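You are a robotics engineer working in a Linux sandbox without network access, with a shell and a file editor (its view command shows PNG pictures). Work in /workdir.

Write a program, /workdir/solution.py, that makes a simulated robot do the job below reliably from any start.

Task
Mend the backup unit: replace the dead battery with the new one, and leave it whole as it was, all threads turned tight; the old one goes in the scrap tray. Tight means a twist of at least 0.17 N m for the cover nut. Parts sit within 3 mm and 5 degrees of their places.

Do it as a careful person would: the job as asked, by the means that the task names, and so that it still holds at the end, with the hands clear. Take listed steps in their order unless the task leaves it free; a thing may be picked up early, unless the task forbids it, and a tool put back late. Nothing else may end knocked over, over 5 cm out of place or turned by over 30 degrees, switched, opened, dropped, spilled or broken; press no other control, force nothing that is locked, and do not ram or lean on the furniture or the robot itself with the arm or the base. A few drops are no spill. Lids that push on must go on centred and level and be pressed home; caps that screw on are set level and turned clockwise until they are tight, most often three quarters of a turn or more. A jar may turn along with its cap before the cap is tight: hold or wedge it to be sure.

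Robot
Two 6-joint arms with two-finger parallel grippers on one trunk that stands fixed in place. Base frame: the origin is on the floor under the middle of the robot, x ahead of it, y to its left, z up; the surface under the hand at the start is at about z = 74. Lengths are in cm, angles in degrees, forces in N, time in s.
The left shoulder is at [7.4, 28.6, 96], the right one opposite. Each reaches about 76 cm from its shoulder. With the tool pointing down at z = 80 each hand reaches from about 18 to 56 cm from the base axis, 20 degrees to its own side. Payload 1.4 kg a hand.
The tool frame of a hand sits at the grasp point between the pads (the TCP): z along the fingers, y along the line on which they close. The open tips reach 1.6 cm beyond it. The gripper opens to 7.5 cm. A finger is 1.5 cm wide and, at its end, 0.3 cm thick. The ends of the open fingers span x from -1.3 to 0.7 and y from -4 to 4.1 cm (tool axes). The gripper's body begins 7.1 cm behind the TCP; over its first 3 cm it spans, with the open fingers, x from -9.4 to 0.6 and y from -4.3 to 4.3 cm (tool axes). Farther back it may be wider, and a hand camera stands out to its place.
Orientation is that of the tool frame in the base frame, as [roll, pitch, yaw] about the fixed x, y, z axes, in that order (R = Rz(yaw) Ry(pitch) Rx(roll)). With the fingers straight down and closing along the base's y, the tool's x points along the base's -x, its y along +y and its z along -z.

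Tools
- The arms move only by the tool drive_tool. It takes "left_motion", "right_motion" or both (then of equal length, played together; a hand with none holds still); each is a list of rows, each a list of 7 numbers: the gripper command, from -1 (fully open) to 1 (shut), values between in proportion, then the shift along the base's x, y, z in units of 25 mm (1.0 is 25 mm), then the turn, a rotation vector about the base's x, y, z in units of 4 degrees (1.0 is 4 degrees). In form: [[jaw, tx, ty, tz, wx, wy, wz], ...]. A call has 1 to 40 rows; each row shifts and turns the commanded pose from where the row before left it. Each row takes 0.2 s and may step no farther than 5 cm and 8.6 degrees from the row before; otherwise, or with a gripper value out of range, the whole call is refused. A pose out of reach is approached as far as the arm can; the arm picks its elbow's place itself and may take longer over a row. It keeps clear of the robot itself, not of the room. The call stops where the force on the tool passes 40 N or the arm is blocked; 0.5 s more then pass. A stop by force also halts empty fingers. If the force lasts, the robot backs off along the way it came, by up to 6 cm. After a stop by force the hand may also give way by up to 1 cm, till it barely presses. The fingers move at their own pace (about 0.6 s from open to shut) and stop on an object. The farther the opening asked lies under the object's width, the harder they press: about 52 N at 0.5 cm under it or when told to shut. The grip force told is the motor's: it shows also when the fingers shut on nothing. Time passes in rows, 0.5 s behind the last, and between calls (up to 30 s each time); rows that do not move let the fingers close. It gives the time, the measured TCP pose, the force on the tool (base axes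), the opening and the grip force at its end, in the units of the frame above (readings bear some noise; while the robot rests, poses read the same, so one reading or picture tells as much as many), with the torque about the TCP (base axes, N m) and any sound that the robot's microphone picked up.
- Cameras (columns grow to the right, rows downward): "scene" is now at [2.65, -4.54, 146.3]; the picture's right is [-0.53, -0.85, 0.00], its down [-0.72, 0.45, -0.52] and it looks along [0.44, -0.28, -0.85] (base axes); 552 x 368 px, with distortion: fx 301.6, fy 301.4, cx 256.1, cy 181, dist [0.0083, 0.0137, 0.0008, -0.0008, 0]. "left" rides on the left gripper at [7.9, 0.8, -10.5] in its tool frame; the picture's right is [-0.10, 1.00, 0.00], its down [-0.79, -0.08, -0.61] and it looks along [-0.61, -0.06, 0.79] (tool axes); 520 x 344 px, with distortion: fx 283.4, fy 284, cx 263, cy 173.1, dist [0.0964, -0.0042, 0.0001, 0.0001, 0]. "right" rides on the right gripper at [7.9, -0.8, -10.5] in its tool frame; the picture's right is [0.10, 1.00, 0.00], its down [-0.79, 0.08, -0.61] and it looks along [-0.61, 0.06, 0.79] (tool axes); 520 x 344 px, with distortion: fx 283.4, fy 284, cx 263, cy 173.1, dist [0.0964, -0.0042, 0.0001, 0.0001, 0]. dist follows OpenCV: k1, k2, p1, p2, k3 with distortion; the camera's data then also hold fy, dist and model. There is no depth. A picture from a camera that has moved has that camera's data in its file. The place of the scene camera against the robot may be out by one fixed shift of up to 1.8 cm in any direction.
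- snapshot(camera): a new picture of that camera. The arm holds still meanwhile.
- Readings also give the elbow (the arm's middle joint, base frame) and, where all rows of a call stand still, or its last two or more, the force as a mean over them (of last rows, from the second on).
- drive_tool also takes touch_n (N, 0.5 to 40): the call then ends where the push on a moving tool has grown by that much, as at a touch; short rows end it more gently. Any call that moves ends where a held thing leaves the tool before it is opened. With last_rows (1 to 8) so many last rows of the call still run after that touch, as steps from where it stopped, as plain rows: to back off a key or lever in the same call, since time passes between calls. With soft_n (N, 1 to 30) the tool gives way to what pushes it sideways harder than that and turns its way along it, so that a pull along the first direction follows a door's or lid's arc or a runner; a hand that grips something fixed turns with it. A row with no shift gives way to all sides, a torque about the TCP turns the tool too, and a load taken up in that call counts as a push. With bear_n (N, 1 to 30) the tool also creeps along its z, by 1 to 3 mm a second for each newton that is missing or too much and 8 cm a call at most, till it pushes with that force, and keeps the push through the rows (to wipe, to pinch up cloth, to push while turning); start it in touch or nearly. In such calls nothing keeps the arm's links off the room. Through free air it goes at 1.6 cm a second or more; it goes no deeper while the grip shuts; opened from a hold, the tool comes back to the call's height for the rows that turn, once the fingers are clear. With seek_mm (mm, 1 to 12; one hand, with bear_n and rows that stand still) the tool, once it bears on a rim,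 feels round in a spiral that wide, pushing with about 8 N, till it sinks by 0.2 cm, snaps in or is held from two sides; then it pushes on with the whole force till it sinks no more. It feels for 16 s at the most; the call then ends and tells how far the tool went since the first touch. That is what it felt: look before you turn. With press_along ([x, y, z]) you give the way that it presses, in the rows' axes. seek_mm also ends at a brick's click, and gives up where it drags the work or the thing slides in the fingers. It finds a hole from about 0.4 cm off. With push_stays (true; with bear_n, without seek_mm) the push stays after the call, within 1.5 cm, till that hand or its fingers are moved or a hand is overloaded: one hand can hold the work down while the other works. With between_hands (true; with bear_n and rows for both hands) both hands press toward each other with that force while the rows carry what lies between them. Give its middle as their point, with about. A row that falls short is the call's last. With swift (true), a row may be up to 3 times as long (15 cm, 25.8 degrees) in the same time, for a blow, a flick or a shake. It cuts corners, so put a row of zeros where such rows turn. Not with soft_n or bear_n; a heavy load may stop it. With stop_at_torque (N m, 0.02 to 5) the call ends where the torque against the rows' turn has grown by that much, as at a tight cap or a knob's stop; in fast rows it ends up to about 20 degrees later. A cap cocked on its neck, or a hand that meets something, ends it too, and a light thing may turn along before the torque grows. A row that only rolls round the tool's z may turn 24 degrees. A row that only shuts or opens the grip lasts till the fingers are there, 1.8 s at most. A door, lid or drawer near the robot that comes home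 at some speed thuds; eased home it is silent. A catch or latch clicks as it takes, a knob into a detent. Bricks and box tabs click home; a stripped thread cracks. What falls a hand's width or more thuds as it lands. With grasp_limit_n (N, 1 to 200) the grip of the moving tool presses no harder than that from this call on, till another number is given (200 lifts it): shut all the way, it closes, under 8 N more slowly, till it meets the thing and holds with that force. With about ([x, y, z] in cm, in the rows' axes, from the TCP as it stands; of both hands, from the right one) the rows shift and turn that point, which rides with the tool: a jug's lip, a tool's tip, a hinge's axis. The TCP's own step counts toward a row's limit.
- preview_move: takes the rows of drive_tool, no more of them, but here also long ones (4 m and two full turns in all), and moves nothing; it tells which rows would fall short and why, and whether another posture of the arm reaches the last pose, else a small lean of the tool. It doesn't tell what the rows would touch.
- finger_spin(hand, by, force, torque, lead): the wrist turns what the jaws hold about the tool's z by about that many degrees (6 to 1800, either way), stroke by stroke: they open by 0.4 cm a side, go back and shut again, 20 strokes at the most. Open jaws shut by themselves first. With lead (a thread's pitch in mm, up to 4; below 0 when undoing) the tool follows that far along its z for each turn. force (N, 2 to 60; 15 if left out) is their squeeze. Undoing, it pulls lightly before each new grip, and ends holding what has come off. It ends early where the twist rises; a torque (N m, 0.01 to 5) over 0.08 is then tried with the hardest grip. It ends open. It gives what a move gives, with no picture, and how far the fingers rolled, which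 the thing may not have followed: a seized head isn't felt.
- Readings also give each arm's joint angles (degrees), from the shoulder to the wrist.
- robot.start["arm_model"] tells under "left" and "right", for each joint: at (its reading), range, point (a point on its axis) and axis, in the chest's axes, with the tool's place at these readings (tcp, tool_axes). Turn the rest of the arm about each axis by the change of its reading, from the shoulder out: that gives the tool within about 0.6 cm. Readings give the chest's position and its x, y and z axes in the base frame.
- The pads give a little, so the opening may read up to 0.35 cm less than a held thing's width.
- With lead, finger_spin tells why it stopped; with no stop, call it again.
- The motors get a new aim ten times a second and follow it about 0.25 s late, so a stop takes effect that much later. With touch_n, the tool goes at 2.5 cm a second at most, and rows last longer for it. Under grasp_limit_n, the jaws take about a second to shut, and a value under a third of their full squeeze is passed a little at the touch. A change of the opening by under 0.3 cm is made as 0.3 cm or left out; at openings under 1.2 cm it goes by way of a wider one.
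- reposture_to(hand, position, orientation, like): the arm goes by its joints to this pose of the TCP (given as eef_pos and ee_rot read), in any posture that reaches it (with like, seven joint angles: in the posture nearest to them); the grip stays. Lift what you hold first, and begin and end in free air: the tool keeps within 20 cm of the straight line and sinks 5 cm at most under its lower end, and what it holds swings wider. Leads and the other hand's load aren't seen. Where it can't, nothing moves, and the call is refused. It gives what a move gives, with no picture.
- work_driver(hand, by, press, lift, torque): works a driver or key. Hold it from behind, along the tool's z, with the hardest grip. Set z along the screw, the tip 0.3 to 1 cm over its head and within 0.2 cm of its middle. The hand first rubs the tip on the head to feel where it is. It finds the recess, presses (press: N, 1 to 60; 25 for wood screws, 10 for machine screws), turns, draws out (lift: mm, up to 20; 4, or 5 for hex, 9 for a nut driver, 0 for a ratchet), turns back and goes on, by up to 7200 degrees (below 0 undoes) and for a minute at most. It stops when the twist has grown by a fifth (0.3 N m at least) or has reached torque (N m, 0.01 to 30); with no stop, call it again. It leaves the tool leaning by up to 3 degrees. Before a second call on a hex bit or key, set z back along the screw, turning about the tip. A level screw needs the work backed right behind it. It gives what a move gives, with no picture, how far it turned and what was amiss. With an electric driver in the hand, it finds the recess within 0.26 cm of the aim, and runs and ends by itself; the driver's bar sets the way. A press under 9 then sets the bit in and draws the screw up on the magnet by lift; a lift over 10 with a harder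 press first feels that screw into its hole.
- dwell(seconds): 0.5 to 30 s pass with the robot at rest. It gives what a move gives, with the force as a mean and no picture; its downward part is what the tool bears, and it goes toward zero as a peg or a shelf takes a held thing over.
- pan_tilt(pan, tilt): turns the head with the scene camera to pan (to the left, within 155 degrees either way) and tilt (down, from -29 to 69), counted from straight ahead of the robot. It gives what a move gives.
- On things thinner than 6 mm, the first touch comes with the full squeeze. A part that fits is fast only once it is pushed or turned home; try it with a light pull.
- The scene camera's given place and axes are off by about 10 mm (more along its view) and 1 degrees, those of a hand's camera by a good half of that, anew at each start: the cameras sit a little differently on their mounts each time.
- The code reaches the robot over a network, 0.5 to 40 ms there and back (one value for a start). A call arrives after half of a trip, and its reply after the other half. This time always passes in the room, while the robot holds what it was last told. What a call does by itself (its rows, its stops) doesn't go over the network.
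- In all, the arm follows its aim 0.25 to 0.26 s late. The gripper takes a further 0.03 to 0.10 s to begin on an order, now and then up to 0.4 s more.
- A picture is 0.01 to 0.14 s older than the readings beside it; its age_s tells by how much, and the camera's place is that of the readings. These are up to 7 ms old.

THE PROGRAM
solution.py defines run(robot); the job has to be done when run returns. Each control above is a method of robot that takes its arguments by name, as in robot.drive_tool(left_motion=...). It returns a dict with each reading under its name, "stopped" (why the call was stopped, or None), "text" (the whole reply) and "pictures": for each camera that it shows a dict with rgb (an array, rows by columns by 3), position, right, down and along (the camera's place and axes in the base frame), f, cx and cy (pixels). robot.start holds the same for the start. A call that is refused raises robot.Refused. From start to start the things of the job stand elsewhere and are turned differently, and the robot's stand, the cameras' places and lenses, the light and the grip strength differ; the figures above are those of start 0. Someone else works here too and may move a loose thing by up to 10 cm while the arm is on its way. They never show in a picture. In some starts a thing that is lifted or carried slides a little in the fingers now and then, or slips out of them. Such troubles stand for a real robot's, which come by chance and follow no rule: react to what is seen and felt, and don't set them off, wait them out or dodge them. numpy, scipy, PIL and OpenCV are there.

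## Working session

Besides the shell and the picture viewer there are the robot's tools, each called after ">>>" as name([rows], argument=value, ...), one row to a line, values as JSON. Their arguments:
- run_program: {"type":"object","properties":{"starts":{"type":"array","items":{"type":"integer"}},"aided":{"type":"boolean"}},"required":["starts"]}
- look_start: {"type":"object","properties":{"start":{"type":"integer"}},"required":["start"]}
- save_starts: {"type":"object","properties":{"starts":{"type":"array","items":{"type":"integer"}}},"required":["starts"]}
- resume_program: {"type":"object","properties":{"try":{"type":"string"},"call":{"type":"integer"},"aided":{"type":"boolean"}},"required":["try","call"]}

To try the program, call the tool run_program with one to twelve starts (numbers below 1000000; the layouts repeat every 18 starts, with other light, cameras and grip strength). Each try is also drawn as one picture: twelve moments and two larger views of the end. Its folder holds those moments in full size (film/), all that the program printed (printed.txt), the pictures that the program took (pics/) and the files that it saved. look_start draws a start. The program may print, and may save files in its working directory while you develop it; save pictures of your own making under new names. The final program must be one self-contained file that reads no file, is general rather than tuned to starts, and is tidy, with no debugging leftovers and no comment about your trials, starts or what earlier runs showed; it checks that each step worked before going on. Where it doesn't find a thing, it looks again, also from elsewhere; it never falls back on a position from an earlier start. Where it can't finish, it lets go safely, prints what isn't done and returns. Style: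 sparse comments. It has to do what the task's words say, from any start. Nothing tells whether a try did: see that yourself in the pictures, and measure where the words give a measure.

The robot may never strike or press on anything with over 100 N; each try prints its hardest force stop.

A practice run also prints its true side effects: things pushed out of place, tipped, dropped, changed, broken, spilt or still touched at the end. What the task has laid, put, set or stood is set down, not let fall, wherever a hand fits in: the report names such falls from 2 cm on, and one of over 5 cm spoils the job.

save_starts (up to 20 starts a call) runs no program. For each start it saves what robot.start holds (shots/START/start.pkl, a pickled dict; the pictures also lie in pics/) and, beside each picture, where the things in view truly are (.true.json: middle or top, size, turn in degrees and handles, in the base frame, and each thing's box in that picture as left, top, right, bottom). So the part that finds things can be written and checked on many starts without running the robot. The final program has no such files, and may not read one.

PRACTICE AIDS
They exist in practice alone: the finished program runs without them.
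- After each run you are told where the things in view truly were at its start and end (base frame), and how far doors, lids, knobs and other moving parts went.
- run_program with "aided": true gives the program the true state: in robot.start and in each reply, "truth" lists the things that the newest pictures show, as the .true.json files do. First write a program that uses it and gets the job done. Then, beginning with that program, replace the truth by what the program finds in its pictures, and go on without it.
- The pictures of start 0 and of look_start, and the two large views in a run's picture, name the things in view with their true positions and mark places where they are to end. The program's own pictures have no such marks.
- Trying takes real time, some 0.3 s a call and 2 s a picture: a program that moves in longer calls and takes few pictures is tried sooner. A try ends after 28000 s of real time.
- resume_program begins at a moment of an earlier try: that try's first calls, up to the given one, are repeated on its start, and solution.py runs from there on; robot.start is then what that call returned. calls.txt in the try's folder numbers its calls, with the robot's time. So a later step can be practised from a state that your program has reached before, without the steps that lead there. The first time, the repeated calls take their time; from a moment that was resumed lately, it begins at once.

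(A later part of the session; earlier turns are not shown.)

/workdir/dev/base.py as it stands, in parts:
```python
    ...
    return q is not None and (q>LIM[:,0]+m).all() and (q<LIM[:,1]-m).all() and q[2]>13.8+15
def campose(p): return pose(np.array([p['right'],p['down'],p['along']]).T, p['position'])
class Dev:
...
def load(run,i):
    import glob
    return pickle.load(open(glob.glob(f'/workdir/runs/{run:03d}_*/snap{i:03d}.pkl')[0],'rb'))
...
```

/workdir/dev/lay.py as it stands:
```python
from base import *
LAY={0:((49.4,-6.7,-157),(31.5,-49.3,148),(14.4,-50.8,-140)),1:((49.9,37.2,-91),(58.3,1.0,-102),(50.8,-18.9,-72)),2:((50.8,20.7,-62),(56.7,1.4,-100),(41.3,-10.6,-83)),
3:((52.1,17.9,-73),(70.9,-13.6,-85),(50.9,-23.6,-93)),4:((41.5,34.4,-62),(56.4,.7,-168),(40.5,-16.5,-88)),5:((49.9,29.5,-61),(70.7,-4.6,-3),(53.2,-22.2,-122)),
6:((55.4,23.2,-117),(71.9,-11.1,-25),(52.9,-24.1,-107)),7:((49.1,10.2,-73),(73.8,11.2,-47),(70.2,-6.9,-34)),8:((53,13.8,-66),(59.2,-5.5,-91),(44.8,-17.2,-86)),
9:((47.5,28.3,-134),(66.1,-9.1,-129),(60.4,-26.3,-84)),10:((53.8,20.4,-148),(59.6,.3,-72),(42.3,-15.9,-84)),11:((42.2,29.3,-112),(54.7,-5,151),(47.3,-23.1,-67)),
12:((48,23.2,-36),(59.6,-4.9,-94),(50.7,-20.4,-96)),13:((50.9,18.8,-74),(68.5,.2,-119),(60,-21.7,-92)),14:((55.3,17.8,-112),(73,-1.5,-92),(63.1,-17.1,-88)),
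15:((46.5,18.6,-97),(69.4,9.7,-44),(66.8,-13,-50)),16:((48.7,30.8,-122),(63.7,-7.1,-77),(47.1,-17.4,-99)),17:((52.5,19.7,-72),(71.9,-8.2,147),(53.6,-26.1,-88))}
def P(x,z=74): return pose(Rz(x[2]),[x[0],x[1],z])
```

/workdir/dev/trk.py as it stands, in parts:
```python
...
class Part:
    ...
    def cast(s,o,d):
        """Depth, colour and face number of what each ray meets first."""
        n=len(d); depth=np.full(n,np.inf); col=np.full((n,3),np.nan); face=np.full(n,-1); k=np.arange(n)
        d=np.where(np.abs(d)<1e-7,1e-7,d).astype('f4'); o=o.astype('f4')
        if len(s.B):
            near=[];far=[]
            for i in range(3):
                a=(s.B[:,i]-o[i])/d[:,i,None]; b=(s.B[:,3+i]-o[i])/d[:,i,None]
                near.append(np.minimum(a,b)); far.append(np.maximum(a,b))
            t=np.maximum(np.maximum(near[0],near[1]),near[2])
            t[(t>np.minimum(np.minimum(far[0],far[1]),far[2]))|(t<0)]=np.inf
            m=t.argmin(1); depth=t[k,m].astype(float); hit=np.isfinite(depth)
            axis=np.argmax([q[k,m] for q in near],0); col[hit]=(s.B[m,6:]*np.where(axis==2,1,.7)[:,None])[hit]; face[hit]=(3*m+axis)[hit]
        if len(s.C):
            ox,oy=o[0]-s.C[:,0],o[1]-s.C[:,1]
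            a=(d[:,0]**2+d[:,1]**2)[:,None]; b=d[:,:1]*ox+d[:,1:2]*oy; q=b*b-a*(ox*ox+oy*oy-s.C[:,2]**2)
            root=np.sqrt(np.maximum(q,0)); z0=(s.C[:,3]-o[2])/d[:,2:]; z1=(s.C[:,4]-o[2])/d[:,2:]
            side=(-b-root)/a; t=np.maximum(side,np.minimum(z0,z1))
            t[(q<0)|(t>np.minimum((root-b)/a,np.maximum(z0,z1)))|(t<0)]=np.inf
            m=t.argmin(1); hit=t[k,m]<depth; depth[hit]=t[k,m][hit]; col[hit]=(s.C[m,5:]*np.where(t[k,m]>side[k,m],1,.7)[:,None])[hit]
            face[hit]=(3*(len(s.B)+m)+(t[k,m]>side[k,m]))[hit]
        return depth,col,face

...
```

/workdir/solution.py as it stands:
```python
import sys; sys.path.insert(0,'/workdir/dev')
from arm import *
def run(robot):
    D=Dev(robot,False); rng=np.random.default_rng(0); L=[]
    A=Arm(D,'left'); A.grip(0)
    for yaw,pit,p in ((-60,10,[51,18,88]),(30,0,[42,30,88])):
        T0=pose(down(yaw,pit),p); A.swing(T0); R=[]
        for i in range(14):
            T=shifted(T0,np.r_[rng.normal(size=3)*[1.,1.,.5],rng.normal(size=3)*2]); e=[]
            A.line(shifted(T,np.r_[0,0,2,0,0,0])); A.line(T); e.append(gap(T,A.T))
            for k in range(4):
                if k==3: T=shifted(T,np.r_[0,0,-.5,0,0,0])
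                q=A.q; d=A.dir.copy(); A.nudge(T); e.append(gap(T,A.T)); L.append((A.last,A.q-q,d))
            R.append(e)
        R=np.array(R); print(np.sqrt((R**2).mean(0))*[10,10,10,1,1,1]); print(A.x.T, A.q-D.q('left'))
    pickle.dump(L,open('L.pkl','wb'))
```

View /workdir/start0/pics/000_scene.png

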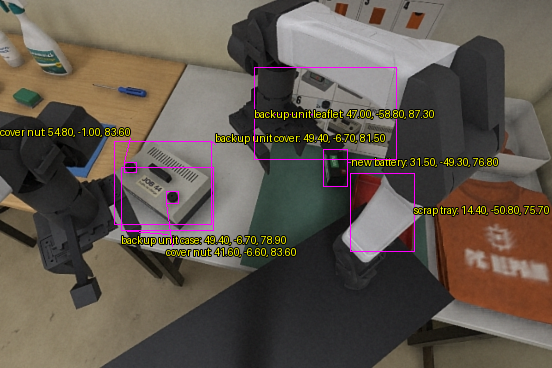

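```bash
cd /workdir; cat tmp/top.py tmp/ms.py; ls runs runs/006_start3; python - <<'E'
import json
print(json.dumps(json.load(open('shots/3/pics/000_scene.true.json')))[:2500])
E
ls shots/3/pics
```

```text
import sys,glob; sys.path.insert(0,'/workdir/dev')
from base import *
ims=[]
for st in sys.argv[1:]:
    f=f'runs/006_start{st}/snap00{4 if st=="0" else 5}.pkl'
    p=pickle.load(open(f,'rb'))['pic']
    s=3.6; X,Y=np.meshgrid(np.arange(105,0,-1/s),np.arange(70,-70,-1/s),indexing='ij')
    uv=proj(p,app(inv(campose(p)),np.stack([X,Y,X*0+74],-1))).astype('f4')
    im=cv2.remap(p['rgb'],uv[...,0],uv[...,1],cv2.INTER_CUBIC)[:,:,::-1].copy()
    px=lambda x,y:(int((70-y)*s),int((105-x)*s))
    for y in (30,-30): cv2.circle(im,px(6,y),int(52*s),(0,255,255),1)
    for x in range(10,105,10):
        for y in range(-60,70,10): cv2.circle(im,px(x,y),1,(255,0,0) if x!=50 and y!=0 else (0,0,255),-1)
    cv2.putText(im,st,(5,20),0,.7,(0,255,255),2); ims.append(im)
cv2.imwrite('tmp/a.png',np.vstack([np.hstack(ims[i:i+3]) for i in range(0,len(ims),3)]))
import sys; sys.path.insert(0,'/workdir/dev')
from base import *
cols=int(sys.argv[1]); sc=float(sys.argv[2]); ims=[]
for a in sys.argv[3:]:
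    r,i=map(int,a.split(':')); e=load(r,i); im=(255*(e['pic']['rgb'][:,:,::-1]/255.)**.7).astype('u1')
    if e['cam']!='scene': im=im[::-1,::-1]
    im=np.ascontiguousarray(cv2.resize(im,(int(520*sc),int(344*sc)),interpolation=cv2.INTER_CUBIC)); cv2.putText(im,a,(5,16),0,.5,(0,255,255),1); ims.append(im)
while len(ims)%cols: ims.append(ims[0]*0)
cv2.imwrite('tmp/a.png',np.vstack([np.hstack(ims[i:i+cols]) for i in range(0,len(ims),cols)]))
runs:
002_start1
003_start0
004_start4
005_start4
006_start0
006_start1
006_start10
006_start11
006_start14
006_start15
006_start17
006_start2
006_start3
006_start5
006_start7
006_start8
007_start1
007_start3
008_start1
008_start3
009_start4
010_start4
011_start4
012_start4
013_start4
014_start4
015_start4
016_start4
017_start4
018_start4
019_start12
019_start4
019_start8

runs/006_start3:
calls.txt
film
film.png
pics
printed.txt
snap000.pkl
snap001.pkl
snap002.pkl
snap003.pkl
snap004.pkl
snap005.pkl
solution.py
{"time_s": 0.0, "things": [{"name": "backup unit case", "centre": [52.1, 17.9, 78.9], "size": [20.0, 13.0, 9.9], "yaw": -73.0, "tilt": 0, "foot_top_z": [74.0, 83.9], "box": [191, 182, 258, 198]}, {"name": "new battery", "centre": [70.9, -13.6, 76.8], "size": [9.7, 4.3, 5.6], "yaw": -85.0, "tilt": 0, "foot_top_z": [74.0, 79.6]}, {"name": "backup unit cover", "centre": [52.1, 17.9, 81.5], "size": [20.0, 13.0, 7.0], "yaw": -73.0, "tilt": 0, "foot_top_z": [78.0, 85.0], "box": [187, 140, 258, 192]}, {"name": "cover nut", "centre": [47.0, 23.8, 83.6], "size": [2.4, 2.4, 1.6], "yaw": -73.0, "tilt": 0, "foot_top_z": [82.8, 84.4], "box": [192, 166, 201, 175]}, {"name": "cover nut", "centre": [51.3, 10.1, 83.6], "size": [2.4, 2.4, 1.6], "yaw": -73.0, "tilt": 0, "foot_top_z": [82.8, 84.4], "box": [242, 158, 250, 167]}, {"name": "scrap tray",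 "top": [50.9, -23.6, 74.4], "size": [14.4, 18.4], "yaw": -93.0}, {"name": "scrap tray", "centre": [50.9, -23.6, 75.7], "size": [15.0, 19.0, 3.5], "yaw": -93.0, "tilt": 0, "foot_top_z": [74.0, 77.5], "box": [331, 160, 385, 223]}]}
000_left.json
000_left.png
000_left.true.json
000_right.json
000_right.png
000_right.true.json
000_scene.json
000_scene.png
000_scene.true.json
```

```bash
cd /workdir; python tmp/top.py 0 1 2 3 5 7 8 10 11 14 15 17
```

```text
(no output)
```

View /workdir/tmp/a.png

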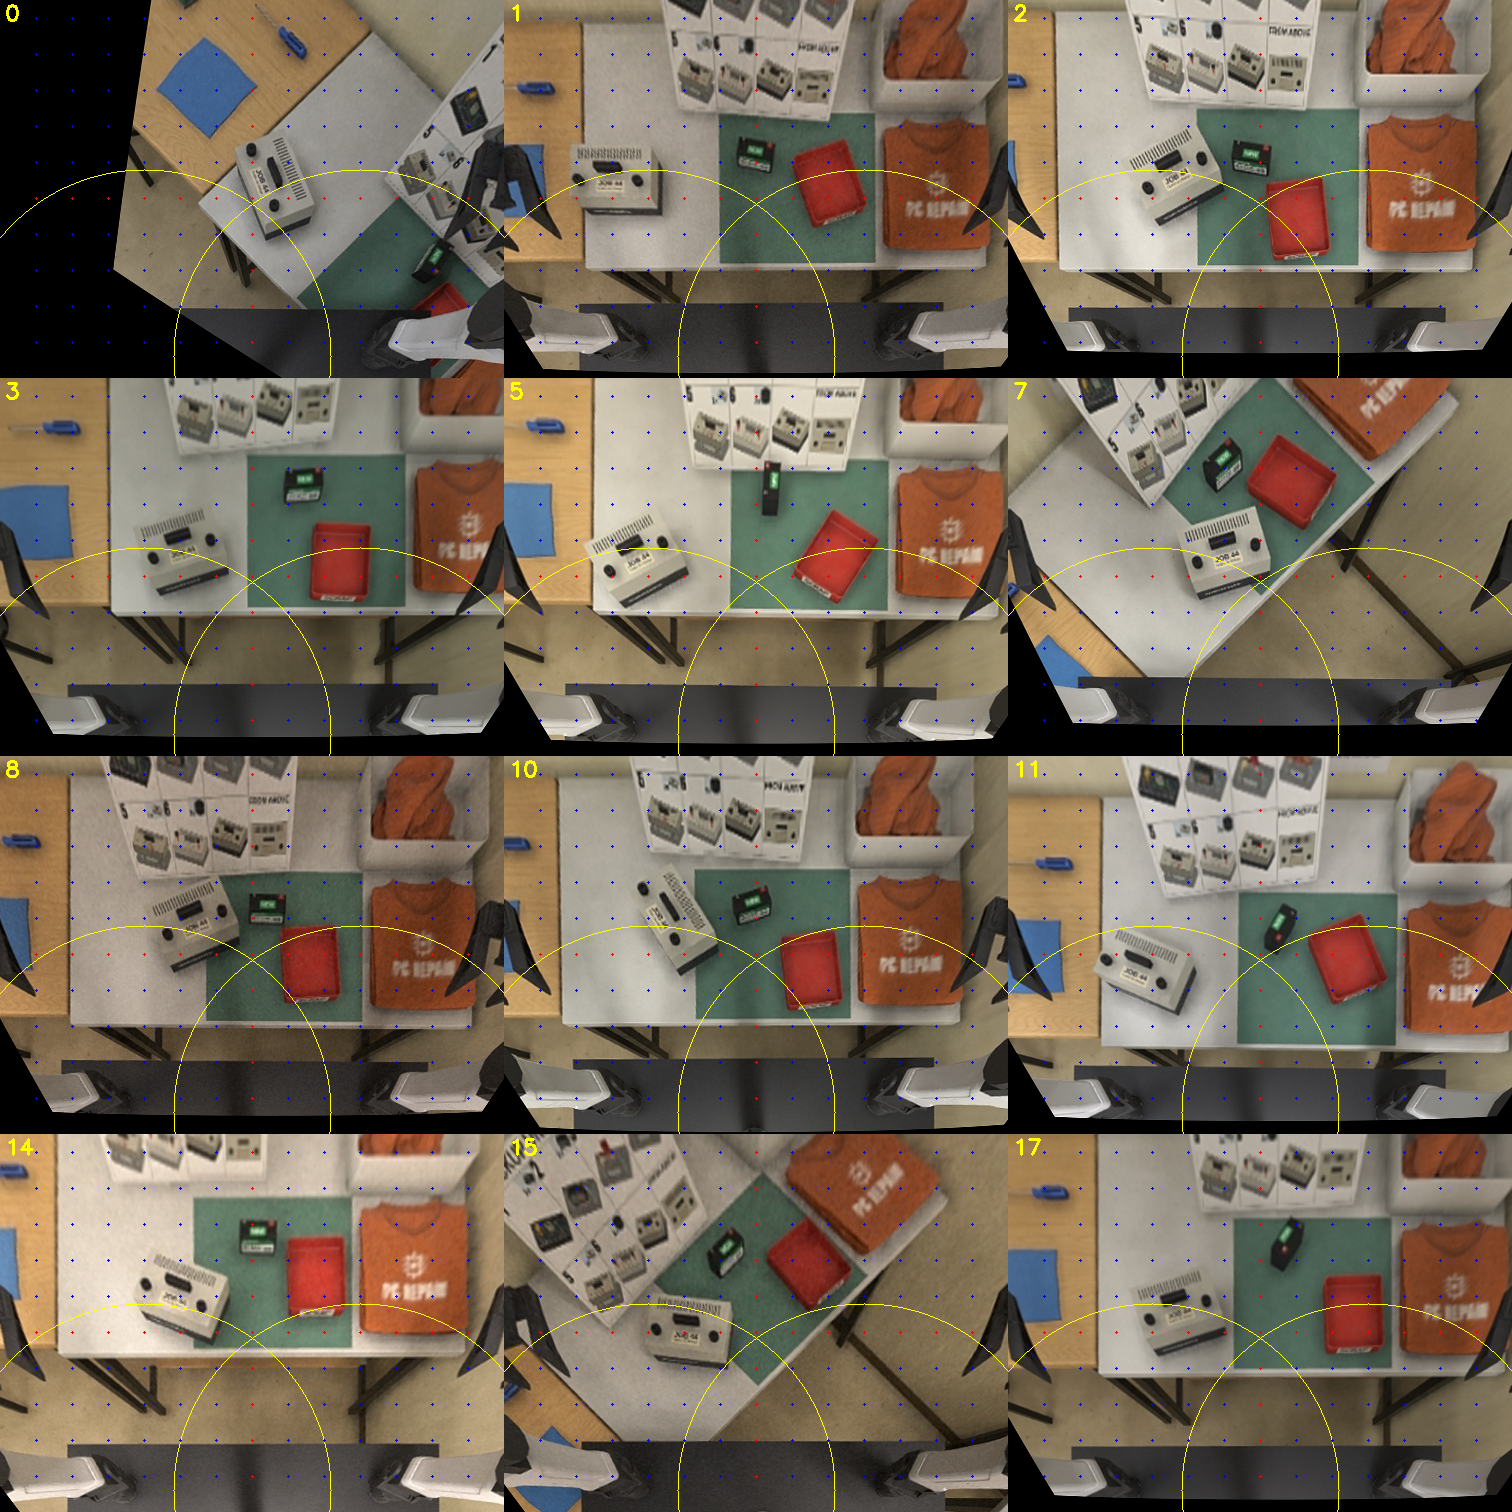

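```bash
cd /workdir; python - <<'E'
import sys,glob; sys.path.insert(0,'dev')
from base import *
from lay import *
for f in sorted(glob.glob('runs/*/snap*.pkl')):
    e=pickle.load(open(f,'rb'))
    if e['cam']=='scene' or not e['truth']: continue
    for t in e['truth']:
        if t['name']=='new battery' and 'box' in t:
            b=t['box']; a=(b[2]-b[0])*(b[3]-b[1])
            if a>5000: print(f,e['cam'],b,t['yaw'])
E
cat runs/006_start3/solution.py | head -30
```

```text
import sys; sys.path.insert(0,'/workdir/dev')
from base import *
def both(D,TL,TR,jaw,still=2):
    n=1; mv={}
    for h,T in (('left',TL),('right',TR)):
        C=D.T(h); mv[h]=(T[:3,3]-C[:3,3],rvec(T[:3,:3]@C[:3,:3].T)) if T is not None else (np.zeros(3),np.zeros(3))
        n=max(n,int(max(np.linalg.norm(mv[h][0])/4,np.linalg.norm(mv[h][1])/8))+1)
    D.call('drive_tool','left',**{h+'_motion':[[jaw,*map(float,d/n/2.5),*map(float,w/n/4)]]*n+[[jaw,0,0,0,0,0,0]]*still for h,(d,w) in mv.items()})
def run(robot):
    D=Dev(robot)
    for w in (5.5,3.5):
        both(D,None,None,1-2*w/7.5,3); D.snap('left'); D.snap('right')
    both(D,pose(down(15),[24,40,103]),pose(down(-15),[24,-40,103]),-1)
    D.snap('scene')
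    D.call('pan_tilt',pan=0,tilt=55); D.snap('scene')
    print(time.process_time())
```

```bash
mkdir -p /workdir/src && cd /workdir && cat > src/a_geometry.py <<'E'
"""Replaces the dead battery of the backup unit. Lengths in cm, angles in degrees, forces in N."""
import itertools

import cv2
import numpy as np
from scipy.optimize import least_squares
from scipy.spatial.transform import Rotation
import sys; sys.path.insert(0, '/workdir/dev'); from hooks import *  #DEV

TABLE = 74.0
UP = np.array([0.0, 0.0, 1.0])
FLIP = np.diag([-1.0, 1.0, -1.0])


class Trouble(Exception):
    """A step did not work."""


# ---------------------------------------------------------------- geometry

def rot(vector):
    return Rotation.from_rotvec(vector, degrees=True).as_matrix()


def rotvec(R):
    return Rotation.from_matrix(R).as_rotvec(degrees=True)


def about(axis, angle):
    angle = np.radians(angle)
    i, j = (axis + 1) % 3, (axis + 2) % 3
    R = np.zeros(np.shape(angle) + (3, 3))
    R[..., axis, axis] = 1
    R[..., i, i] = R[..., j, j] = np.cos(angle)
    R[..., j, i] = np.sin(angle)
    R[..., i, j] = -np.sin(angle)
    return R


def rx(angle):
    return about(0, angle)


def ry(angle):
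    return about(1, angle)


def rz(angle):
    return about(2, angle)


def down(yaw, lean=0.0):
    """Tool axes with the fingers down, leaning towards the direction yaw."""
    return rz(yaw) @ ry(-np.asarray(lean)) @ FLIP


def pose(R=np.eye(3), p=(0, 0, 0)):
    T = np.zeros(np.broadcast_shapes(np.shape(R)[:-2], np.shape(p)[:-1]) + (4, 4))
    T[..., :3, :3] = R
    T[..., :3, 3] = p
    T[..., 3, 3] = 1
    return T


def standing(x, y, yaw, z=TABLE):
    return pose(rz(yaw), np.stack(np.broadcast_arrays(x, y, z), -1))


def raised(T, height):
    return pose(p=height * UP) @ T


def inv(T):
    R = np.swapaxes(T[..., :3, :3], -1, -2)
    return pose(R, -(R @ T[..., :3, 3:])[..., 0])


def apply(T, points):
    points = np.asarray(points, float)
    shift = T[..., None, :3, 3] if points.ndim > 1 else T[..., :3, 3]
    return points @ np.swapaxes(T[..., :3, :3], -1, -2) + shift


def norm(v):
    return np.linalg.norm(v, axis=-1)


def unit(v):
    return v / np.maximum(norm(v), 1e-9)[..., None]


def yaw_of(T):
    return np.degrees(np.arctan2(T[..., 1, 0], T[..., 0, 0]))


def gap(A, B):
    return np.r_[B[:3, 3] - A[:3, 3], rotvec(B[:3, :3] @ A[:3, :3].T)]


def twist(x):
    return pose(rot(x[3:6]), x[:3])


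def untwist(T):
    return gap(np.eye(4), T)


def between(A, B, step, turn):
    d = gap(A, B)
    n = int(max(norm(d[:3]) / step, norm(d[3:]) / turn)) + 1
    return [pose(rot(u * d[3:]) @ A[:3, :3], A[:3, 3] + u * d[:3]) for u in np.arange(1, n + 1) / n]


def combos(*axes):
    return [a.ravel() for a in np.meshgrid(*axes, indexing='ij')]


# ---------------------------------------------------------------- kinematics

LIMITS = np.array([[-148, 173], [-88, 118], [22, 175], [-88, 88], [2, 178], [-118, 118]], float)
UPPER_ARM, FOREARM, WRIST_LINK = 26.4, np.array([24.5, 0, 6]), 7.4
WRIST_TO_TCP = np.array([4.4, 0, 16.63])


def shoulder(side):
    return np.array([6.0, 30.0 * side, 96.0])


def fk(side, q):
    q = np.moveaxis(np.asarray(q), -1, 0)
    R = rz(-side * q[0])
    p = shoulder(side) + R @ [2, 0, 0]
    for angle, link in ((q[1], UPPER_ARM * UP), (q[2] - 90, FOREARM), (q[3] - 90, -WRIST_LINK * UP)):
        R = R @ ry(angle)
        p = p + R @ link
    R = R @ rx(side * (q[4] - 90)) @ rz(side * q[5]) @ FLIP
    return pose(R, p + R @ WRIST_TO_TCP)


def ik(side, T):
    """Joint angles for tool poses; the elbow is straight where they are out of reach."""
    x, y, z = np.moveaxis(T[..., :3, 3] - T[..., :3, :3] @ WRIST_TO_TCP - shoulder(side), -1, 0)
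    heading = np.arctan2(y, x)
    M = rz(-np.degrees(heading)) @ T[..., :3, :3] @ FLIP
    pitch = np.arctan2(M[..., 0, 2], M[..., 2, 2])
    r = np.hypot(x, y) - 2 + WRIST_LINK * np.sin(pitch)
    z = z + WRIST_LINK * np.cos(pitch)
    a, b = UPPER_ARM, norm(FOREARM)
    bend = np.arccos(np.clip((r * r + z * z - a * a - b * b) / (2 * a * b), -1, 1))
    q2 = np.arctan2(r, z) - np.arctan2(b * np.sin(bend), a + b * np.cos(bend))
    q3 = bend + np.arctan2(FOREARM[2], FOREARM[0])
    q5 = np.pi / 2 - side * np.arcsin(np.clip(M[..., 1, 2], -1, 1))
    q6 = side * np.arctan2(M[..., 1, 0], M[..., 1, 1])
    return np.degrees(np.stack([-side * heading, q2, q3, pitch + np.pi - q2 - q3, q5, q6], -1))


def slack(q):
    return np.minimum(q - LIMITS[:, 0], LIMITS[:, 1] - q).min(-1)


def jacobian(side, q, point=(0, 0, 0)):
    T = fk(side, np.vstack([q, q + 1e-3 * np.eye(6)])) @ pose(p=point)
    return 1e3 * np.array([gap(T[0], U) for U in T[1:]]).T


E
cat > src/c_vision.py <<'E'
# ---------------------------------------------------------------- shapes and their outlines

class Shape:
    """Coloured boxes and upright cylinders, with sample points along their edges."""

    def __init__(self, origin=(0, 0, 0), step=0.3):
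        self.origin, self.step = np.array(origin, float), step
        self.boxes, self.cylinders = np.zeros((0, 9), 'f4'), np.zeros((0, 8), 'f4')
        self.edges = np.zeros((0, 11))  # point, direction, outward, rounding, weight

    def _edge(self, a, b, outward, rounding, weight, step):
        n = max(1, round(norm(b - a) / (step or self.step)))
        rows = [[*(a + u * (b - a)), *unit(b - a), *outward, rounding, weight] for u in (np.arange(n) + 0.5) / n]
        self.edges = np.vstack([self.edges, rows])

    def box(self, x, y, z, colour, rounding=0.0, weight=1.0, step=None):
        low, high = np.sort([x, y, z]).T - self.origin
        self.boxes = np.vstack([self.boxes, [*low, *high, *colour]]).astype('f4')
        thin = high - low < 0.05
        for k, si, sj in itertools.product(range(3), (-1, 1), (-1, 1)):
            i, j = (k + 1) % 3, (k + 2) % 3
            if not weight or thin[k] or (thin[i] and si < 0) or (thin[j] and sj < 0):
                continue
            outward = np.zeros(3)
            outward[i], outward[j] = si, sj
            a = (low + high) / 2 + outward * ((high - low) / 2 - rounding)
            b = a.copy()
            a[k], b[k] = low[k] + rounding, high[k] - rounding
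            self._edge(a, b, outward, rounding, weight, step)
        return self

    def cylinder(self, x, y, radius, z, colour, weight=1.0, step=None):
        low, high = np.array([[x, y, z[0]], [x, y, z[1]]]) - self.origin
        self.cylinders = np.vstack([self.cylinders, [*low[:2], radius, low[2], high[2], *colour]]).astype('f4')
        if weight:
            tall = z[1] - z[0] > 0.05
            spokes = rz(np.linspace(0, 360, max(10, int(6.3 * radius / (step or self.step))), False))
            for centre in (low, high) if tall else (high,):
                rows = [[*(centre + radius * R[:, 0]), *R[:, 1], *R[:, 0], 0, weight] for R in spokes]
                self.edges = np.vstack([self.edges, rows])
            for a, b in ((low, high), (high, low)) if tall else ():
                self._edge(a, b, np.zeros(3), radius, weight, step)
        return self

    def plus(self, other, shift):
        both = Shape()
        both.boxes = np.vstack([self.boxes, other.boxes + [*shift, *shift, 0, 0, 0]]).astype('f4')
        both.cylinders = np.vstack([self.cylinders,
                                    other.cylinders + [*shift[:2], 0, shift[2], shift[2], 0, 0, 0]]).astype('f4')
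        both.edges = np.vstack([self.edges, other.edges + [*shift, *np.zeros(8)]])
        return both

    def blocks(self):
        """The eight corners of a box round each piece."""
        bounds = [b[:6].reshape(2, 3).T for b in self.boxes]
        bounds += [[(x - r, x + r), (y - r, y + r), (z0, z1)] for x, y, r, z0, z1 in self.cylinders[:, :5]]
        return np.array([list(itertools.product(*b)) for b in bounds], float)

    def cast(self, eye, rays):
        """Depth, colour and face number of what each ray meets first."""
        rays, eye = np.where(np.abs(rays) < 1e-7, 1e-7, rays).astype('f4'), eye.astype('f4')
        B, C = self.boxes, self.cylinders
        ends = [((B[:, i] - eye[i]) / rays[:, i, None], (B[:, 3 + i] - eye[i]) / rays[:, i, None]) for i in range(3)]
        near = np.array([np.minimum(*e) for e in ends])
        box_in, box_out = near.max(0), np.min([np.maximum(*e) for e in ends], 0)
        dx, dy = eye[0] - C[:, 0], eye[1] - C[:, 1]
        a, b = (rays[:, :2] ** 2).sum(1)[:, None], rays[:, :1] * dx + rays[:, 1:2] * dy
        root = np.sqrt(np.maximum(b * b - a * (dx * dx + dy * dy - C[:, 2] ** 2), 0))
        z0, z1 = (C[:, 3] - eye[2]) / rays[:, 2:], (C[:, 4] - eye[2]) / rays[:, 2:]
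        wall, cap = (-b - root) / a, np.minimum(z0, z1)
        enter = np.hstack([box_in, np.maximum(wall, cap)])
        leave = np.hstack([box_out, np.minimum((root - b) / a, np.maximum(z0, z1))])
        enter[(enter >= leave) | (enter < 0)] = np.inf
        rows, first = np.arange(len(rays)), enter.argmin(1)
        depth = enter[rows, first]
        axis = np.hstack([(near[1] == box_in) + 2 * (near[2] == box_in), 2 * (cap > wall)])[rows, first].clip(0, 2)
        colour = np.vstack([B[:, 6:], C[:, 5:]])[first] * np.where(axis == 2, 1, 0.7)[:, None]
        colour[np.isinf(depth)] = np.nan
        return depth, colour, np.where(np.isinf(depth), -1, 3 * first + axis)


def cast(scene, rays):
    """Casts rays from the origin on a list of (shape, pose); faces of the first shape are under 3000."""
    depth, colour, face = np.full(len(rays), 1e4), np.full((len(rays), 3), np.nan), np.full(len(rays), -1)
    for i, (shape, T) in enumerate(scene):
        d, c, f = shape.cast(inv(T)[:3, 3], rays @ T[:3, :3])
        m = d < depth
        depth[m], colour[m], face[m] = d[m], c[m], f[m] + 3000 * i
    return depth, colour, face


def sample(image, uv):
    uv = uv.astype('f4')
    return cv2.remap(image, uv[..., 0], uv[..., 1], cv2.INTER_LINEAR, borderMode=cv2.BORDER_REPLICATE)


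class Outline:
    """Edge points of a shape, with their direction, outward normal and the colour step across them."""

    def __init__(self, points, along, outward, step, weight):
        self.points, self.along, self.outward, self.step, self.weight = points, along, outward, step, weight
        self.known = np.abs(step).sum(1) > 0


class Match:
    def __init__(self, T, fit, count):
        self.T, self.fit, self.count = T, fit, count


class View:
    """A picture and the pose of its camera. Public methods take poses in the base frame."""

    def __init__(self, picture):
        self.picture = picture
        self.camera = pose(np.array([picture['right'], picture['down'], picture['along']]).T, picture['position'])
        rgb = picture['rgb'].astype('f4')
        self.smooth, self.log = cv2.GaussianBlur(rgb, (0, 0), 0.7), np.log(rgb + 15)
        self.hidden = np.zeros(rgb.shape[:2], bool)

    def project(self, P):
        p = self.picture
        z = np.maximum(P[..., 2], 1e-3)
        x, y = np.clip(P[..., 0] / z, -2, 2), np.clip(P[..., 1] / z, -2, 2)
        k1, k2, p1, p2, k3 = p['dist']
        r = np.minimum(x * x + y * y, 4)
        g = 1 + r * (k1 + r * (k2 + r * k3))
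        return np.stack([(x * g + 2 * p1 * x * y + p2 * (r + 2 * x * x)) * p['f'] + p['cx'],
                         (y * g + p1 * (r + 2 * y * y) + 2 * p2 * x * y) * p['fy'] + p['cy']], -1)

    def shows(self, uv):
        rows, columns = self.hidden.shape
        u, v = np.moveaxis(np.round(uv).astype(int), -1, 0)
        inside = (u > 3) & (u < columns - 4) & (v > 3) & (v < rows - 4)
        return inside & ~self.hidden[v.clip(0, rows - 1), u.clip(0, columns - 1)]

    def _outline(self, scene):
        shape, T = scene[0]
        E, R = shape.edges, T[:3, :3]
        P, along, outward = apply(T, E[:, :3]), E[:, 3:6] @ R.T, E[:, 6:9] @ R.T
        N = unit(np.cross(P, along))
        facing = (N * outward).sum(1)
        N[facing < 0] *= -1
        corner, rim = np.abs(E[:, 6:9]).sum(1) > 1.9, np.abs(facing) >= 0.999
        P = P + np.where((corner & ~rim)[:, None], unit(outward), N) * E[:, 9:10]
        seen = (P[:, 2] > 2) & self.shows(self.project(P)) & (np.abs((unit(P) * along).sum(1)) < 0.97)
        P, N, E, blunt = P[seen], N[seen], E[seen], (corner & rim)[seen]
        distance = norm(P)
        offset = N * (0.7 * distance / self.picture['f'] + 0.45 * E[:, 9] * blunt)[:, None]
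        (d0, c0, f0), (d1, c1, f1) = cast(scene, unit(P - offset)), cast(scene, unit(P + offset))
        room = 0.25 + E[:, 9] + 0.008 * distance
        own = np.where(d0 < d1, f0, f1) < 3000
        keep = (f0 != f1) & (np.abs(np.minimum(d0, d1) - distance) < room)
        keep &= own | (np.abs(np.maximum(d0, d1) - distance) < room)
        keep &= (f0 % 3 != f1 % 3) | (np.abs(d0 - d1) > 0.3) | (c0 != c1).any(1)
        step = c1 - c0
        for inner, outer, sign in ((c0, c1, 1), (c1, c0, -1)):
            hue, open_air = inner - inner.mean(1, keepdims=True), np.isnan(outer[:, 0])
            step[open_air & (inner.max(1) < 90)] = 60 * sign
            vivid = open_air & (hue.max(1) > 40)
            step[vivid] = -sign * hue[vivid]
        step = np.nan_to_num(step)
        faint = norm(step) < 20
        step[faint] = 0
        weight = E[:, 10] * np.where(faint, 0.4, 1)
        return Outline(apply(inv(T), P[keep]), E[keep, 3:6], N[keep] @ R, unit(step[keep]), weight[keep])

    def _normals(self, outline, T):
        uv = self.project(apply(T, outline.points))
        t = unit(self.project(apply(T, outline.points + 0.02 * outline.along)) - uv)
        n = np.c_[-t[:, 1], t[:, 0]]
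        out = self.project(apply(T, outline.points + 0.02 * outline.outward)) - uv
        return uv, n * np.sign((out * n).sum(1))[:, None]

    def _edges(self, outline, T, reach):
        """The picture's edge next to each outline point, its normal and how sure it is."""
        uv, n = self._normals(outline, T)
        s = np.arange(-reach - 0.5, reach + 0.75, 0.5)
        across = uv[:, None] + s[None, :, None] * n[:, None]
        values = sum(sample(self.smooth, across + k * (n[:, None, ::-1] * [1, -1])) for k in (-1, 0, 1)) / 3
        g, s = values[:, 2:] - values[:, :-2], s[1:-1]
        g = np.where(outline.known[:, None], (g * outline.step[:, None]).sum(2), norm(g))
        peak = np.pad((g[:, 1:-1] >= g[:, :-2]) & (g[:, 1:-1] > g[:, 2:]), ((0, 0), (1, 1)))
        score = peak * np.sqrt(np.maximum(g, 0)) * np.exp(-(s / reach) ** 2)
        rows, j = np.arange(len(g)), score.argmax(1).clip(1, len(s) - 2)
        a, b, c = g[rows, j - 1], g[rows, j], g[rows, j + 1]
        at = s[j] + 0.5 * np.clip((a - c) / np.minimum(2 * (a - 2 * b + c), -1e-6), -1, 1)
        return uv + at[:, None] * n, n, outline.weight * (score.max(1) > 0) * np.clip((b - 2) / 10, 0, 1)

    def _best(self, outline, Ts, width):
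        """The one of the poses Ts that puts the outline best on colour steps of the expected kind."""
        image = cv2.GaussianBlur(np.sqrt(self.smooth + 10), (0, 0), width / 2)
        k = np.linspace(0, len(outline.points) - 1, min(200, len(outline.points))).astype(int)
        n, uv = self._normals(outline, Ts[0])[1][k], self.project(apply(Ts, outline.points[k]))
        step = sample(image, uv + width * n) - sample(image, uv - width * n)
        g = np.where(outline.known[k], (step * outline.step[k]).sum(2), 0.5 * norm(step))
        return Ts[(np.tanh(g / 2.5) @ outline.weight[k]).argmax()]

    def _refine(self, outline_at, T, prior, spread, reaches):
        W = np.diag(1 / np.array([*spread, 0.2]) ** 2)
        for i, reach in enumerate(reaches):
            if i in (0, len(reaches) - 2):
                outline = outline_at(T)
            if len(outline.points) < 8:
                return Match(T, 0, 0)
            at, n, sure = self._edges(outline, T, reach)
            dark, bleed = np.sign(outline.step.sum(1)), 0
            for _ in range(3):
                P = apply(T, outline.points)
                uv = self.project(P)
                G = np.stack([((self.project(P + 1e-3 * e) - uv) * n).sum(1) * 1e3 for e in T[:3, :3].T], 1)
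                J = np.c_[G, np.radians(np.cross(outline.points, G)), dark]
                r = ((at - uv) * n).sum(1)
                w = sure / (1 + ((r - bleed * dark) / (0.25 * reach)) ** 2) ** 2
                x = np.linalg.solve(J.T @ (J * w[:, None]) + W, J.T @ (w * r) - W @ [*untwist(inv(prior) @ T), 0])
                T, bleed = T @ twist(x), x[6]
        self.marks = getattr(self, 'marks', []) + [(uv, w > .3 * outline.weight)]  #DEV
        return Match(T, sure @ (np.abs(r - bleed * dark) < 1) / outline.weight.sum(), len(r))

    def track(self, shape, T, spread=(1, 1, 1, 3, 3, 3), others=(), shift=0.0, turn=0.0):
        """Fits the shape's pose near T, after a scan over that much level shift and turn."""
        to_camera = inv(self.camera)
        others = [(s, to_camera @ U) for s, U in others]

        def outline_at(U):
            return self._outline([(shape, U)] + others)

        prior = start = to_camera @ T
        if shift:
            outline = outline_at(prior)
            if len(outline.points) >= 8:
                steps = np.linspace(-shift, shift, 17)
                x, y, yaw = combos(steps, steps, np.linspace(-turn, turn, 2 * int(turn / 2.5) + 1))
                Ts = to_camera @ pose(rz(yaw) @ T[:3, :3], T[:3, 3] + np.c_[x, y, 0 * x])
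                width = np.clip(shift / 8 * self.picture['f'] / norm(prior[:3, 3]), 1.5, 4)
                start = self._best(outline, np.concatenate([[prior], Ts]), width)
        match = self._refine(outline_at, start, prior, spread, (7, 5, 4, 3, 2, 2))
        match.T = self.camera @ match.T
        return match

    def flat(self, xs, ys, z):
        """The picture's log colours on a level grid, and where it has any."""
        x, y = np.meshgrid(xs, ys, indexing='ij')
        uv = self.project(apply(inv(self.camera), np.stack([x, y, 0 * x + z], -1)))
        return sample(self.log, uv), self.shows(uv)

    def likeness(self, shape, T, others=()):
        """How well the colours in the picture agree with those of the shape, 1 at best."""
        to_camera = inv(self.camera)
        P = apply(to_camera @ T, shape.blocks().reshape(-1, 3))
        P = P[:, :2] / np.maximum(P[:, 2:], 1)
        low, high = np.maximum(P.min(0), -1), np.minimum(P.max(0), 1)
        x, y = np.meshgrid(*np.linspace(low - 0.12 * (high - low), high + 0.12 * (high - low), 60).T)
        rays = unit(np.stack([x, y, 0 * x + 1], -1))
        _, colour, face = cast([(s, to_camera @ U) for s, U in [(shape, T), *others]], rays.reshape(-1, 3))
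        uv = self.project(rays)
        use = cv2.dilate(((face >= 0) & (face < 3000)).reshape(60, 60).astype('u1'), np.ones((9, 9))) > 0
        use &= self.shows(uv)
        if use.sum() < 200:
            return 0.0
        a, b = expected(colour).reshape(60, 60, 3)[use], sample(self.log, uv)[use]
        a, b = a - a.mean(0), b - b.mean(0)
        return 2 * (a * b).sum() / ((a * a).sum() + (b * b).sum() + 1e-6)

    def search(self, shape, centre, radius, rest=np.eye(4), yaws=range(0, 360, 8)):
        """Looks for the shape lying on the table within radius of centre; gives pose and likeness."""
        corners = apply(rest, shape.blocks().reshape(-1, 3))
        half = 1.15 * norm(corners[:, :2]).max() + 0.5
        cell, top = max(half / 32, radius / 220), TABLE + np.percentile(corners[:, 2], 70)
        small, large = (np.arange(-n, n + 1) * cell for n in (int(half / cell), int((half + radius) / cell)))
        image, shown = self.flat(centre[0] + large, centre[1] + large, top)
        if shown.sum() < 50:
            return None, 0.0
        image = np.where(shown[..., None], image - np.median(image[shown], 0), 0).astype('f4')
        x, y = combos(small, small)
        eye = self.camera[:3, 3]
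        rays = unit(np.c_[x + centre[0], y + centre[1], 0 * x + top] - eye)
        best, best_yaw = -1, 0
        for yaw in yaws:
            colour = cast([(shape, pose(p=-eye) @ standing(*centre[:2], yaw) @ rest)], rays)[1]
            colour = colour.reshape(len(small), len(small), 3)
            use = cv2.dilate(np.isfinite(colour[..., 0]).astype('f4'), np.ones((7, 7)))
            a = cv2.GaussianBlur(expected(colour), (0, 0), 0.7)
            a = (a - a[use > 0].mean(0)) * use[..., None]
            sums = [cv2.matchTemplate(c, use, cv2.TM_CCORR) for c in (*cv2.split(image), (image ** 2).sum(2))]
            variance = sums[3] - sum(s * s for s in sums[:3]) / use.sum()
            score = 2 * cv2.matchTemplate(image, a, cv2.TM_CCORR) / (variance + (a * a).sum())
            best, best_yaw = np.maximum(best, score), np.where(score > best, yaw, best_yaw)
        found = []
        for _ in range(3):
            i, j = np.unravel_index(best.argmax(), best.shape)
            place = centre[:2] + (np.array([i, j]) - len(best) // 2) * cell
            cv2.circle(best, (int(j), int(i)), len(small) // 3, -1, -1)
            for yaw in (best_yaw[i, j], best_yaw[i, j] + 180):
                match = self.track(shape, standing(*place, yaw) @ rest, (1, 1, 0.5, 1, 1, 8), shift=3 * cell, turn=8)
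                found.append((match.T, self.likeness(shape, match.T) * min(1, 0.5 + match.fit)))
        return max(found, key=lambda f: f[1])

    def fit_fingers(self, width, given):
        """The tool's pose in the camera, from the outline of the fingers."""
        steps = np.arange(-1.75, 1.8, 0.25)
        Ts = np.concatenate([[given], given @ pose(p=np.transpose(combos(steps, steps, steps)))])
        start = self._best(finger_outline(width, given), Ts, 4)
        return self._refine(lambda T: finger_outline(width, T), start, given, (3, 3, 3, 1.2, 1.2, 1.2),
                            (10, 8, 6, 4, 3, 2, 2))

    def hide_fingers(self, width, mount):
        mask = np.zeros(self.hidden.shape, 'u1')
        patches = [[[0.6, -6.5, -6.25], [0.6, 0, -6.25], [0.6, 6.5, -6.25], [0, 5, -9.5], [0, -5, -9.5]]]
        for side in (-1, 1):
            v, y = finger(side, width), side * width / 2
            patches += [[*v, [-7, y, -6]], [*v[3:8], [0.6, y, -6.5]]]
        for patch in patches:
            cv2.fillPoly(mask, [np.round(self.project(apply(mount, patch))).astype('i4')], 1)
        self.hidden = cv2.dilate(mask, np.ones((7, 7), 'u1')) > 0


def expected(colour):
    return np.log(np.where(np.isnan(colour), [120, 140, 125], colour) + 15).astype('f4')


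def finger(side, width):
    profile = np.array([[-5.72, 0.275, -4.22], [-1.755, 0.005, 0.15], [-0.49, 0.005, 1.56], [0.535, 0.015, 1.575],
                        [0.6, 0.265, 1.595], [0.61, 0.76, -1.165], [0.64, 2.325, -4.995], [0.7, 2.55, -6.4],
                        [0.3, 2.6, -7.3], [-3, 2.6, -7.3]])
    return (profile + [0, width / 2, 0]) * [1, side, 1]


def finger_outline(width, mount):
    eye, rows = inv(mount)[:3, 3], []
    for side in (-1, 1):
        v = finger(side, width)
        for i, (n, a, b) in enumerate([(14, 0.25, 1), (12, 0, 1), (5, 0, 1), (2, 0, 1), (12, 0, 1), (18, 0, 0.85)]):
            if i >= 3 or eye[1] * side < width / 2 - 0.3:
                along = unit(v[i + 1] - v[i])
                for u in a + (b - a) * (np.arange(n) + 0.5) / n:
                    p = v[i] + u * (v[i + 1] - v[i])
                    rows.append([p, along, -side * unit(np.cross(p - eye, along)), unit(np.ones(3))])
    return Outline(*np.swapaxes(rows, 0, 1), np.ones(len(rows)))


E
cat > src/d_parts.py <<'E'
# ---------------------------------------------------------------- the parts
# The unit's frame: origin on the table under its middle, x along it, its label towards -y.

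BEIGE, CREAM, WHITE, STEEL = (170, 172, 152), (218, 215, 170), (190, 190, 185), (150, 150, 150)
GREY, DARK, BLACK, HOLE = (75, 75, 78), (45, 45, 48), (38, 38, 38), (10, 10, 10)
ORANGE, RED, YELLOW, BLUE = (200, 115, 40), (150, 40, 40), (175, 150, 25), (45, 55, 105)
GREEN, BOARD = (40, 150, 85), (25, 55, 35)
STUDS = [(-7.2, -3.1), (7.2, -3.1)]
STUD_TOP, COVER_TOP, PITCH = 9.9, 8.8, 0.08


def case_shape():
    s = Shape(step=0.4)
    for k, (x, y) in zip((-1, 1), STUDS):
        s.box((-10, 10), (6.5 * k, 6.23 * k), (0.5, 4), GREY).box((10 * k, 9.73 * k), (-6.5, 6.5), (0.5, 4), GREY)
        s.cylinder(x, y, 0.25, (0.8, 7.5), GREY, 0).cylinder(x, y, 0.25, (7.5, STUD_TOP), STEEL, 0.5)
        for y, out in ((-4.42, -1), (0.02, 1)):
            s.box((4.93 * k, 5.26 * k), (y + 0.33 * out, y - 1.2 * out), (0.8, 2.9), DARK, step=0.3)
            s.box((3.73 * k, 5.26 * k), (y + 0.33 * out, y), (0.8, 2.9), DARK, step=0.3)
        s.box((1.8 * k, 1.57 * k), (1.9, 3.3), (1.3, 5), WHITE, step=0.25)
        s.box((-1.8, 1.8), (2.6 + 0.7 * k, 2.6 + 0.47 * k), (1.3, 5), WHITE, step=0.25)
    s.box((-10, 10), (-6.5, 6.5), (0.5, 0.8), GREY, weight=0).box((-8.8, 8.8), (0.58, 5.65), (1.26, 1.3), BOARD)
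    s.box((-8.5, -4.52), (1.6, 5.2), (1.3, 3.77), GREY)
    s.box((-7.56, -5.45), (1.33, 5.48), (1.3, 4), YELLOW, 0.3, step=0.3)
    for x, y in ((5, 4.4), (6.6, 4.4), (8, 2.4)):
        s.cylinder(x, y, 0.58, (1.3, 3.12), BLUE, step=0.3)
    return s


def cover_shape():
    s = Shape((0, 0, 4), 0.4).box((-10, 10), (-6.5, 6.5), (4, COVER_TOP), BEIGE)
    printed = (COVER_TOP, COVER_TOP + 0.01)
    for x in -8 + 0.801 * np.arange(20):
        s.box((x, x + 0.28), (2.83, 5.42), printed, BLACK, step=0.6)
    s.box((-3.51, 3.51), (-5.3, -2.29), printed, CREAM)
    return s.box((-3.16, 3.16), (-0.77, 0.77), (8.86, 10.96), BLACK, 0.2, step=0.25)


def nut_shape():
    s = Shape(step=0.2).cylinder(0, 0, 1.2, (0.42, 1.58), BLACK).cylinder(0, 0, 0.75, (0, 0.42), BLACK, 0)
    return s.cylinder(0, 0, 0.28, (1.58, 1.59), HOLE, step=0.15)


def bar_shape():
    s = Shape((0, -3.1, 6)).box((-8.2, 8.2), (-4.02, -2.18), (6.02, 6.45), ORANGE)
    for x, y in STUDS:
        s.cylinder(x, y, 0.33, (6.45, 6.46), BLACK, step=0.15)
    return s.box((-2.8, 2.8), (-3.81, -2.39), (6.45, 8.38), ORANGE, 0.15)


def bridge_shape():
    s = Shape((0, 2.6, 4.2), 0.25).box((-1.8, 1.8), (1.8, 3.4), (5.08, 8.17), RED, 0.15)
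    return s.box((-1.2, 1.2), (-0.1, 1.8), (6.5, 6.9), RED).box((-4.2, 4.2), (-1.41, -0.1), (6.5, 6.9), RED)


def battery_shape(label):
    s = Shape((0, -2.2, 0.8)).box((-4.85, 4.85), (-4.35, -0.05), (0.8, 6), BLACK)
    s.box((3, 4.2), (-1.4, -0.3), (6, 6.3), RED)
    return s.box((-1.6, 1.6), (-3.9, -1.9), (6, 6.01), label)


def tray_shape():
    s = Shape(step=0.5).box((-7.5, 7.5), (-9.5, 9.5), (0, 0.4), RED, weight=0)
    for k in (-1, 1):
        s.box((-7.5, 7.5), (9.5 * k, 9.2 * k), (0, 3.5), RED).box((7.5 * k, 7.2 * k), (-9.5, 9.5), (0, 3.5), RED)
    return s


CASE, COVER, NUT, BAR, BRIDGE = case_shape(), cover_shape(), nut_shape(), bar_shape(), bridge_shape()
DEAD, NEW, TRAY = battery_shape(ORANGE), battery_shape(GREEN), tray_shape()
SHELL = Shape(step=0.4).box((-10, 10), (-6.5, 6.5), (0.5, 4), GREY).plus(COVER, (0, 0, 4))
CLOSED = SHELL.plus(NUT, (*STUDS[0], COVER_TOP)).plus(NUT, (*STUDS[1], COVER_TOP))


E
cat > dev/hooks.py <<'E'
import pickle, os, time, numpy as np
np.set_printoptions(precision=2, suppress=True, linewidth=200)
DEV=dict(n=0, calls=0, clock=0, truth=None, f=None)
def log(*a):
    if DEV['f'] is None: DEV['f']=open('log.txt','a')
    print('%d %.0f'%(DEV['calls'],DEV['clock']), *[('%.2f'%x if isinstance(x,(float,np.floating)) else x) for x in a], file=DEV['f'], flush=True)
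def keep(name, obj):
    with open(name+'.pkl','ab') as f: pickle.dump(obj,f)
def note_call(r):
    DEV['calls']+=1; DEV['clock']=r.get('clock',DEV['clock']); DEV['truth']=r.get('truth',DEV['truth'])
def keep_view(v, cam, r, **k):
    pickle.dump(dict(cam=cam,pic=v.picture,camera=v.camera,hidden=np.packbits(v.hidden),truth=DEV['truth'],r={a:b for a,b in r.items() if a not in('pictures','truth','text','arm_model')},**k),open('snap%03d.pkl'%DEV['n'],'wb'))
    log('snap',DEV['n'],cam); DEV['n']+=1
E
cat > build.py <<'E'
import glob,sys
final='final' in sys.argv
files=sorted(glob.glob('/workdir/src/[a-y]_*.py'))+[a for a in sys.argv[1:] if a.endswith('.py')]
text=''.join(open(f).read() for f in files)
if final: text=''.join(l for l in text.splitlines(True) if not l.rstrip().endswith('#DEV'))
text=text.rstrip()+'\n'
compile(text,'solution.py','exec')
open('/workdir/dev/sol.py','w').write(text)
if 'lib' not in sys.argv: open('/workdir/solution.py','w').write(text)
print(len(text.splitlines()),'lines')
E
python build.py lib && cat > tmp/t1.py <<'E'
import sys,glob; sys.path.insert(0,'/workdir/dev')
from sol import *
from lay import LAY
for st in [0,1,2,3,5,7,8,10,11,14,15,17]:
    v=View(pickle.load(open(f'runs/006_start{st}/snap00{4 if st==0 else 5}.pkl','rb'))['pic'])
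    out=[]
    for sh,tr in zip((CLOSED,NEW,TRAY),LAY[st]):
        t=time.time(); c=v.camera; c=c[:3,3]+c[:3,2]*(TABLE-c[2,3])/c[2,2]
        T,s=v.search(sh,c[:2],50)
        out.append('%s %5.0f s%.2f t%.1f'%(T[:3,3]-[*tr[:2],74],(yaw_of(T)-tr[2]+180)%360-180,s,time.time()-t))
    print(st,' | '.join(out))
E
python tmp/t1.py
```

```text
577 lines
0 [0.24 0.83 0.03]    -1 s0.78 t1.9 | [38.9  -8.37  0.2 ]    59 s0.54 t3.4 | [11.84  2.8  -0.03]  -115 s0.26 t1.6
1 [ 2.21 -0.99 -0.97]     0 s0.78 t1.7 | [44.83 17.59  0.77]   164 s0.68 t3.2 | [ 2.16 -0.61 -0.32]   179 s0.68 t1.5
2 [1.13 0.95 1.25]     0 s0.71 t1.6 | [49.72 28.18  0.43]   -13 s0.56 t3.2 | [ 2.29  0.56 -0.07]    -1 s0.65 t1.5
3 [ 1.43  0.02 -0.03]     1 s0.78 t1.8 | [-9.91 32.55 -0.04]     2 s0.41 t3.4 | [ 1.75  0.04 -0.01]  -180 s0.62 t1.5
5 [1.35 0.94 0.09]    -0 s0.81 t1.7 | [ 0.93  0.68 -0.08]    -1 s0.73 t3.1 | [ 0.82  0.72 -0.08]    -1 s0.68 t1.5
7 [ 2.99 -1.17  0.58]    -0 s0.75 t1.6 | [-14.43 -35.     0.28]     1 s0.43 t3.2 | [ 3.91 -1.5   0.08]     0 s0.74 t1.5
8 [ 1.87  1.49 -0.64]    -1 s0.70 t1.5 | [40.91 26.04  0.61]   160 s0.55 t2.9 | [ 1.22  1.69 -0.31]  -180 s0.64 t1.5
10 [ 2.29  0.87 -1.01]     0 s0.67 t1.6 | [47.37 16.03  0.72]   133 s0.59 t3.6 | [ 2.66  1.08 -0.96]  -179 s0.65 t1.8
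11 [ 0.44 -0.06 -0.06]    -1 s0.73 t1.6 | [ 0.32 -0.17 -0.07]     1 s0.70 t3.1 | [ 0.79 -0.66 -0.88]   179 s0.69 t1.3
14 [ 0.47 -0.02 -0.12]     0 s0.66 t1.7 | [27.11 15.03  0.66]   159 s0.51 t3.9 | [ 1.06 -0.07 -0.2 ]    -0 s0.59 t1.5
15 [ 1.07 -1.62 -1.16]    -0 s0.71 t1.7 | [34.66 20.05  0.12]   124 s0.36 t3.3 | [-0.18 -1.14 -0.06]  -180 s0.69 t1.4
17 [-0.1   1.14 -0.35]    -0 s0.76 t1.6 | [-0.01  1.07  0.05]     1 s0.73 t3.0 | [0.03 1.25 0.18]   180 s0.62 t1.3
```

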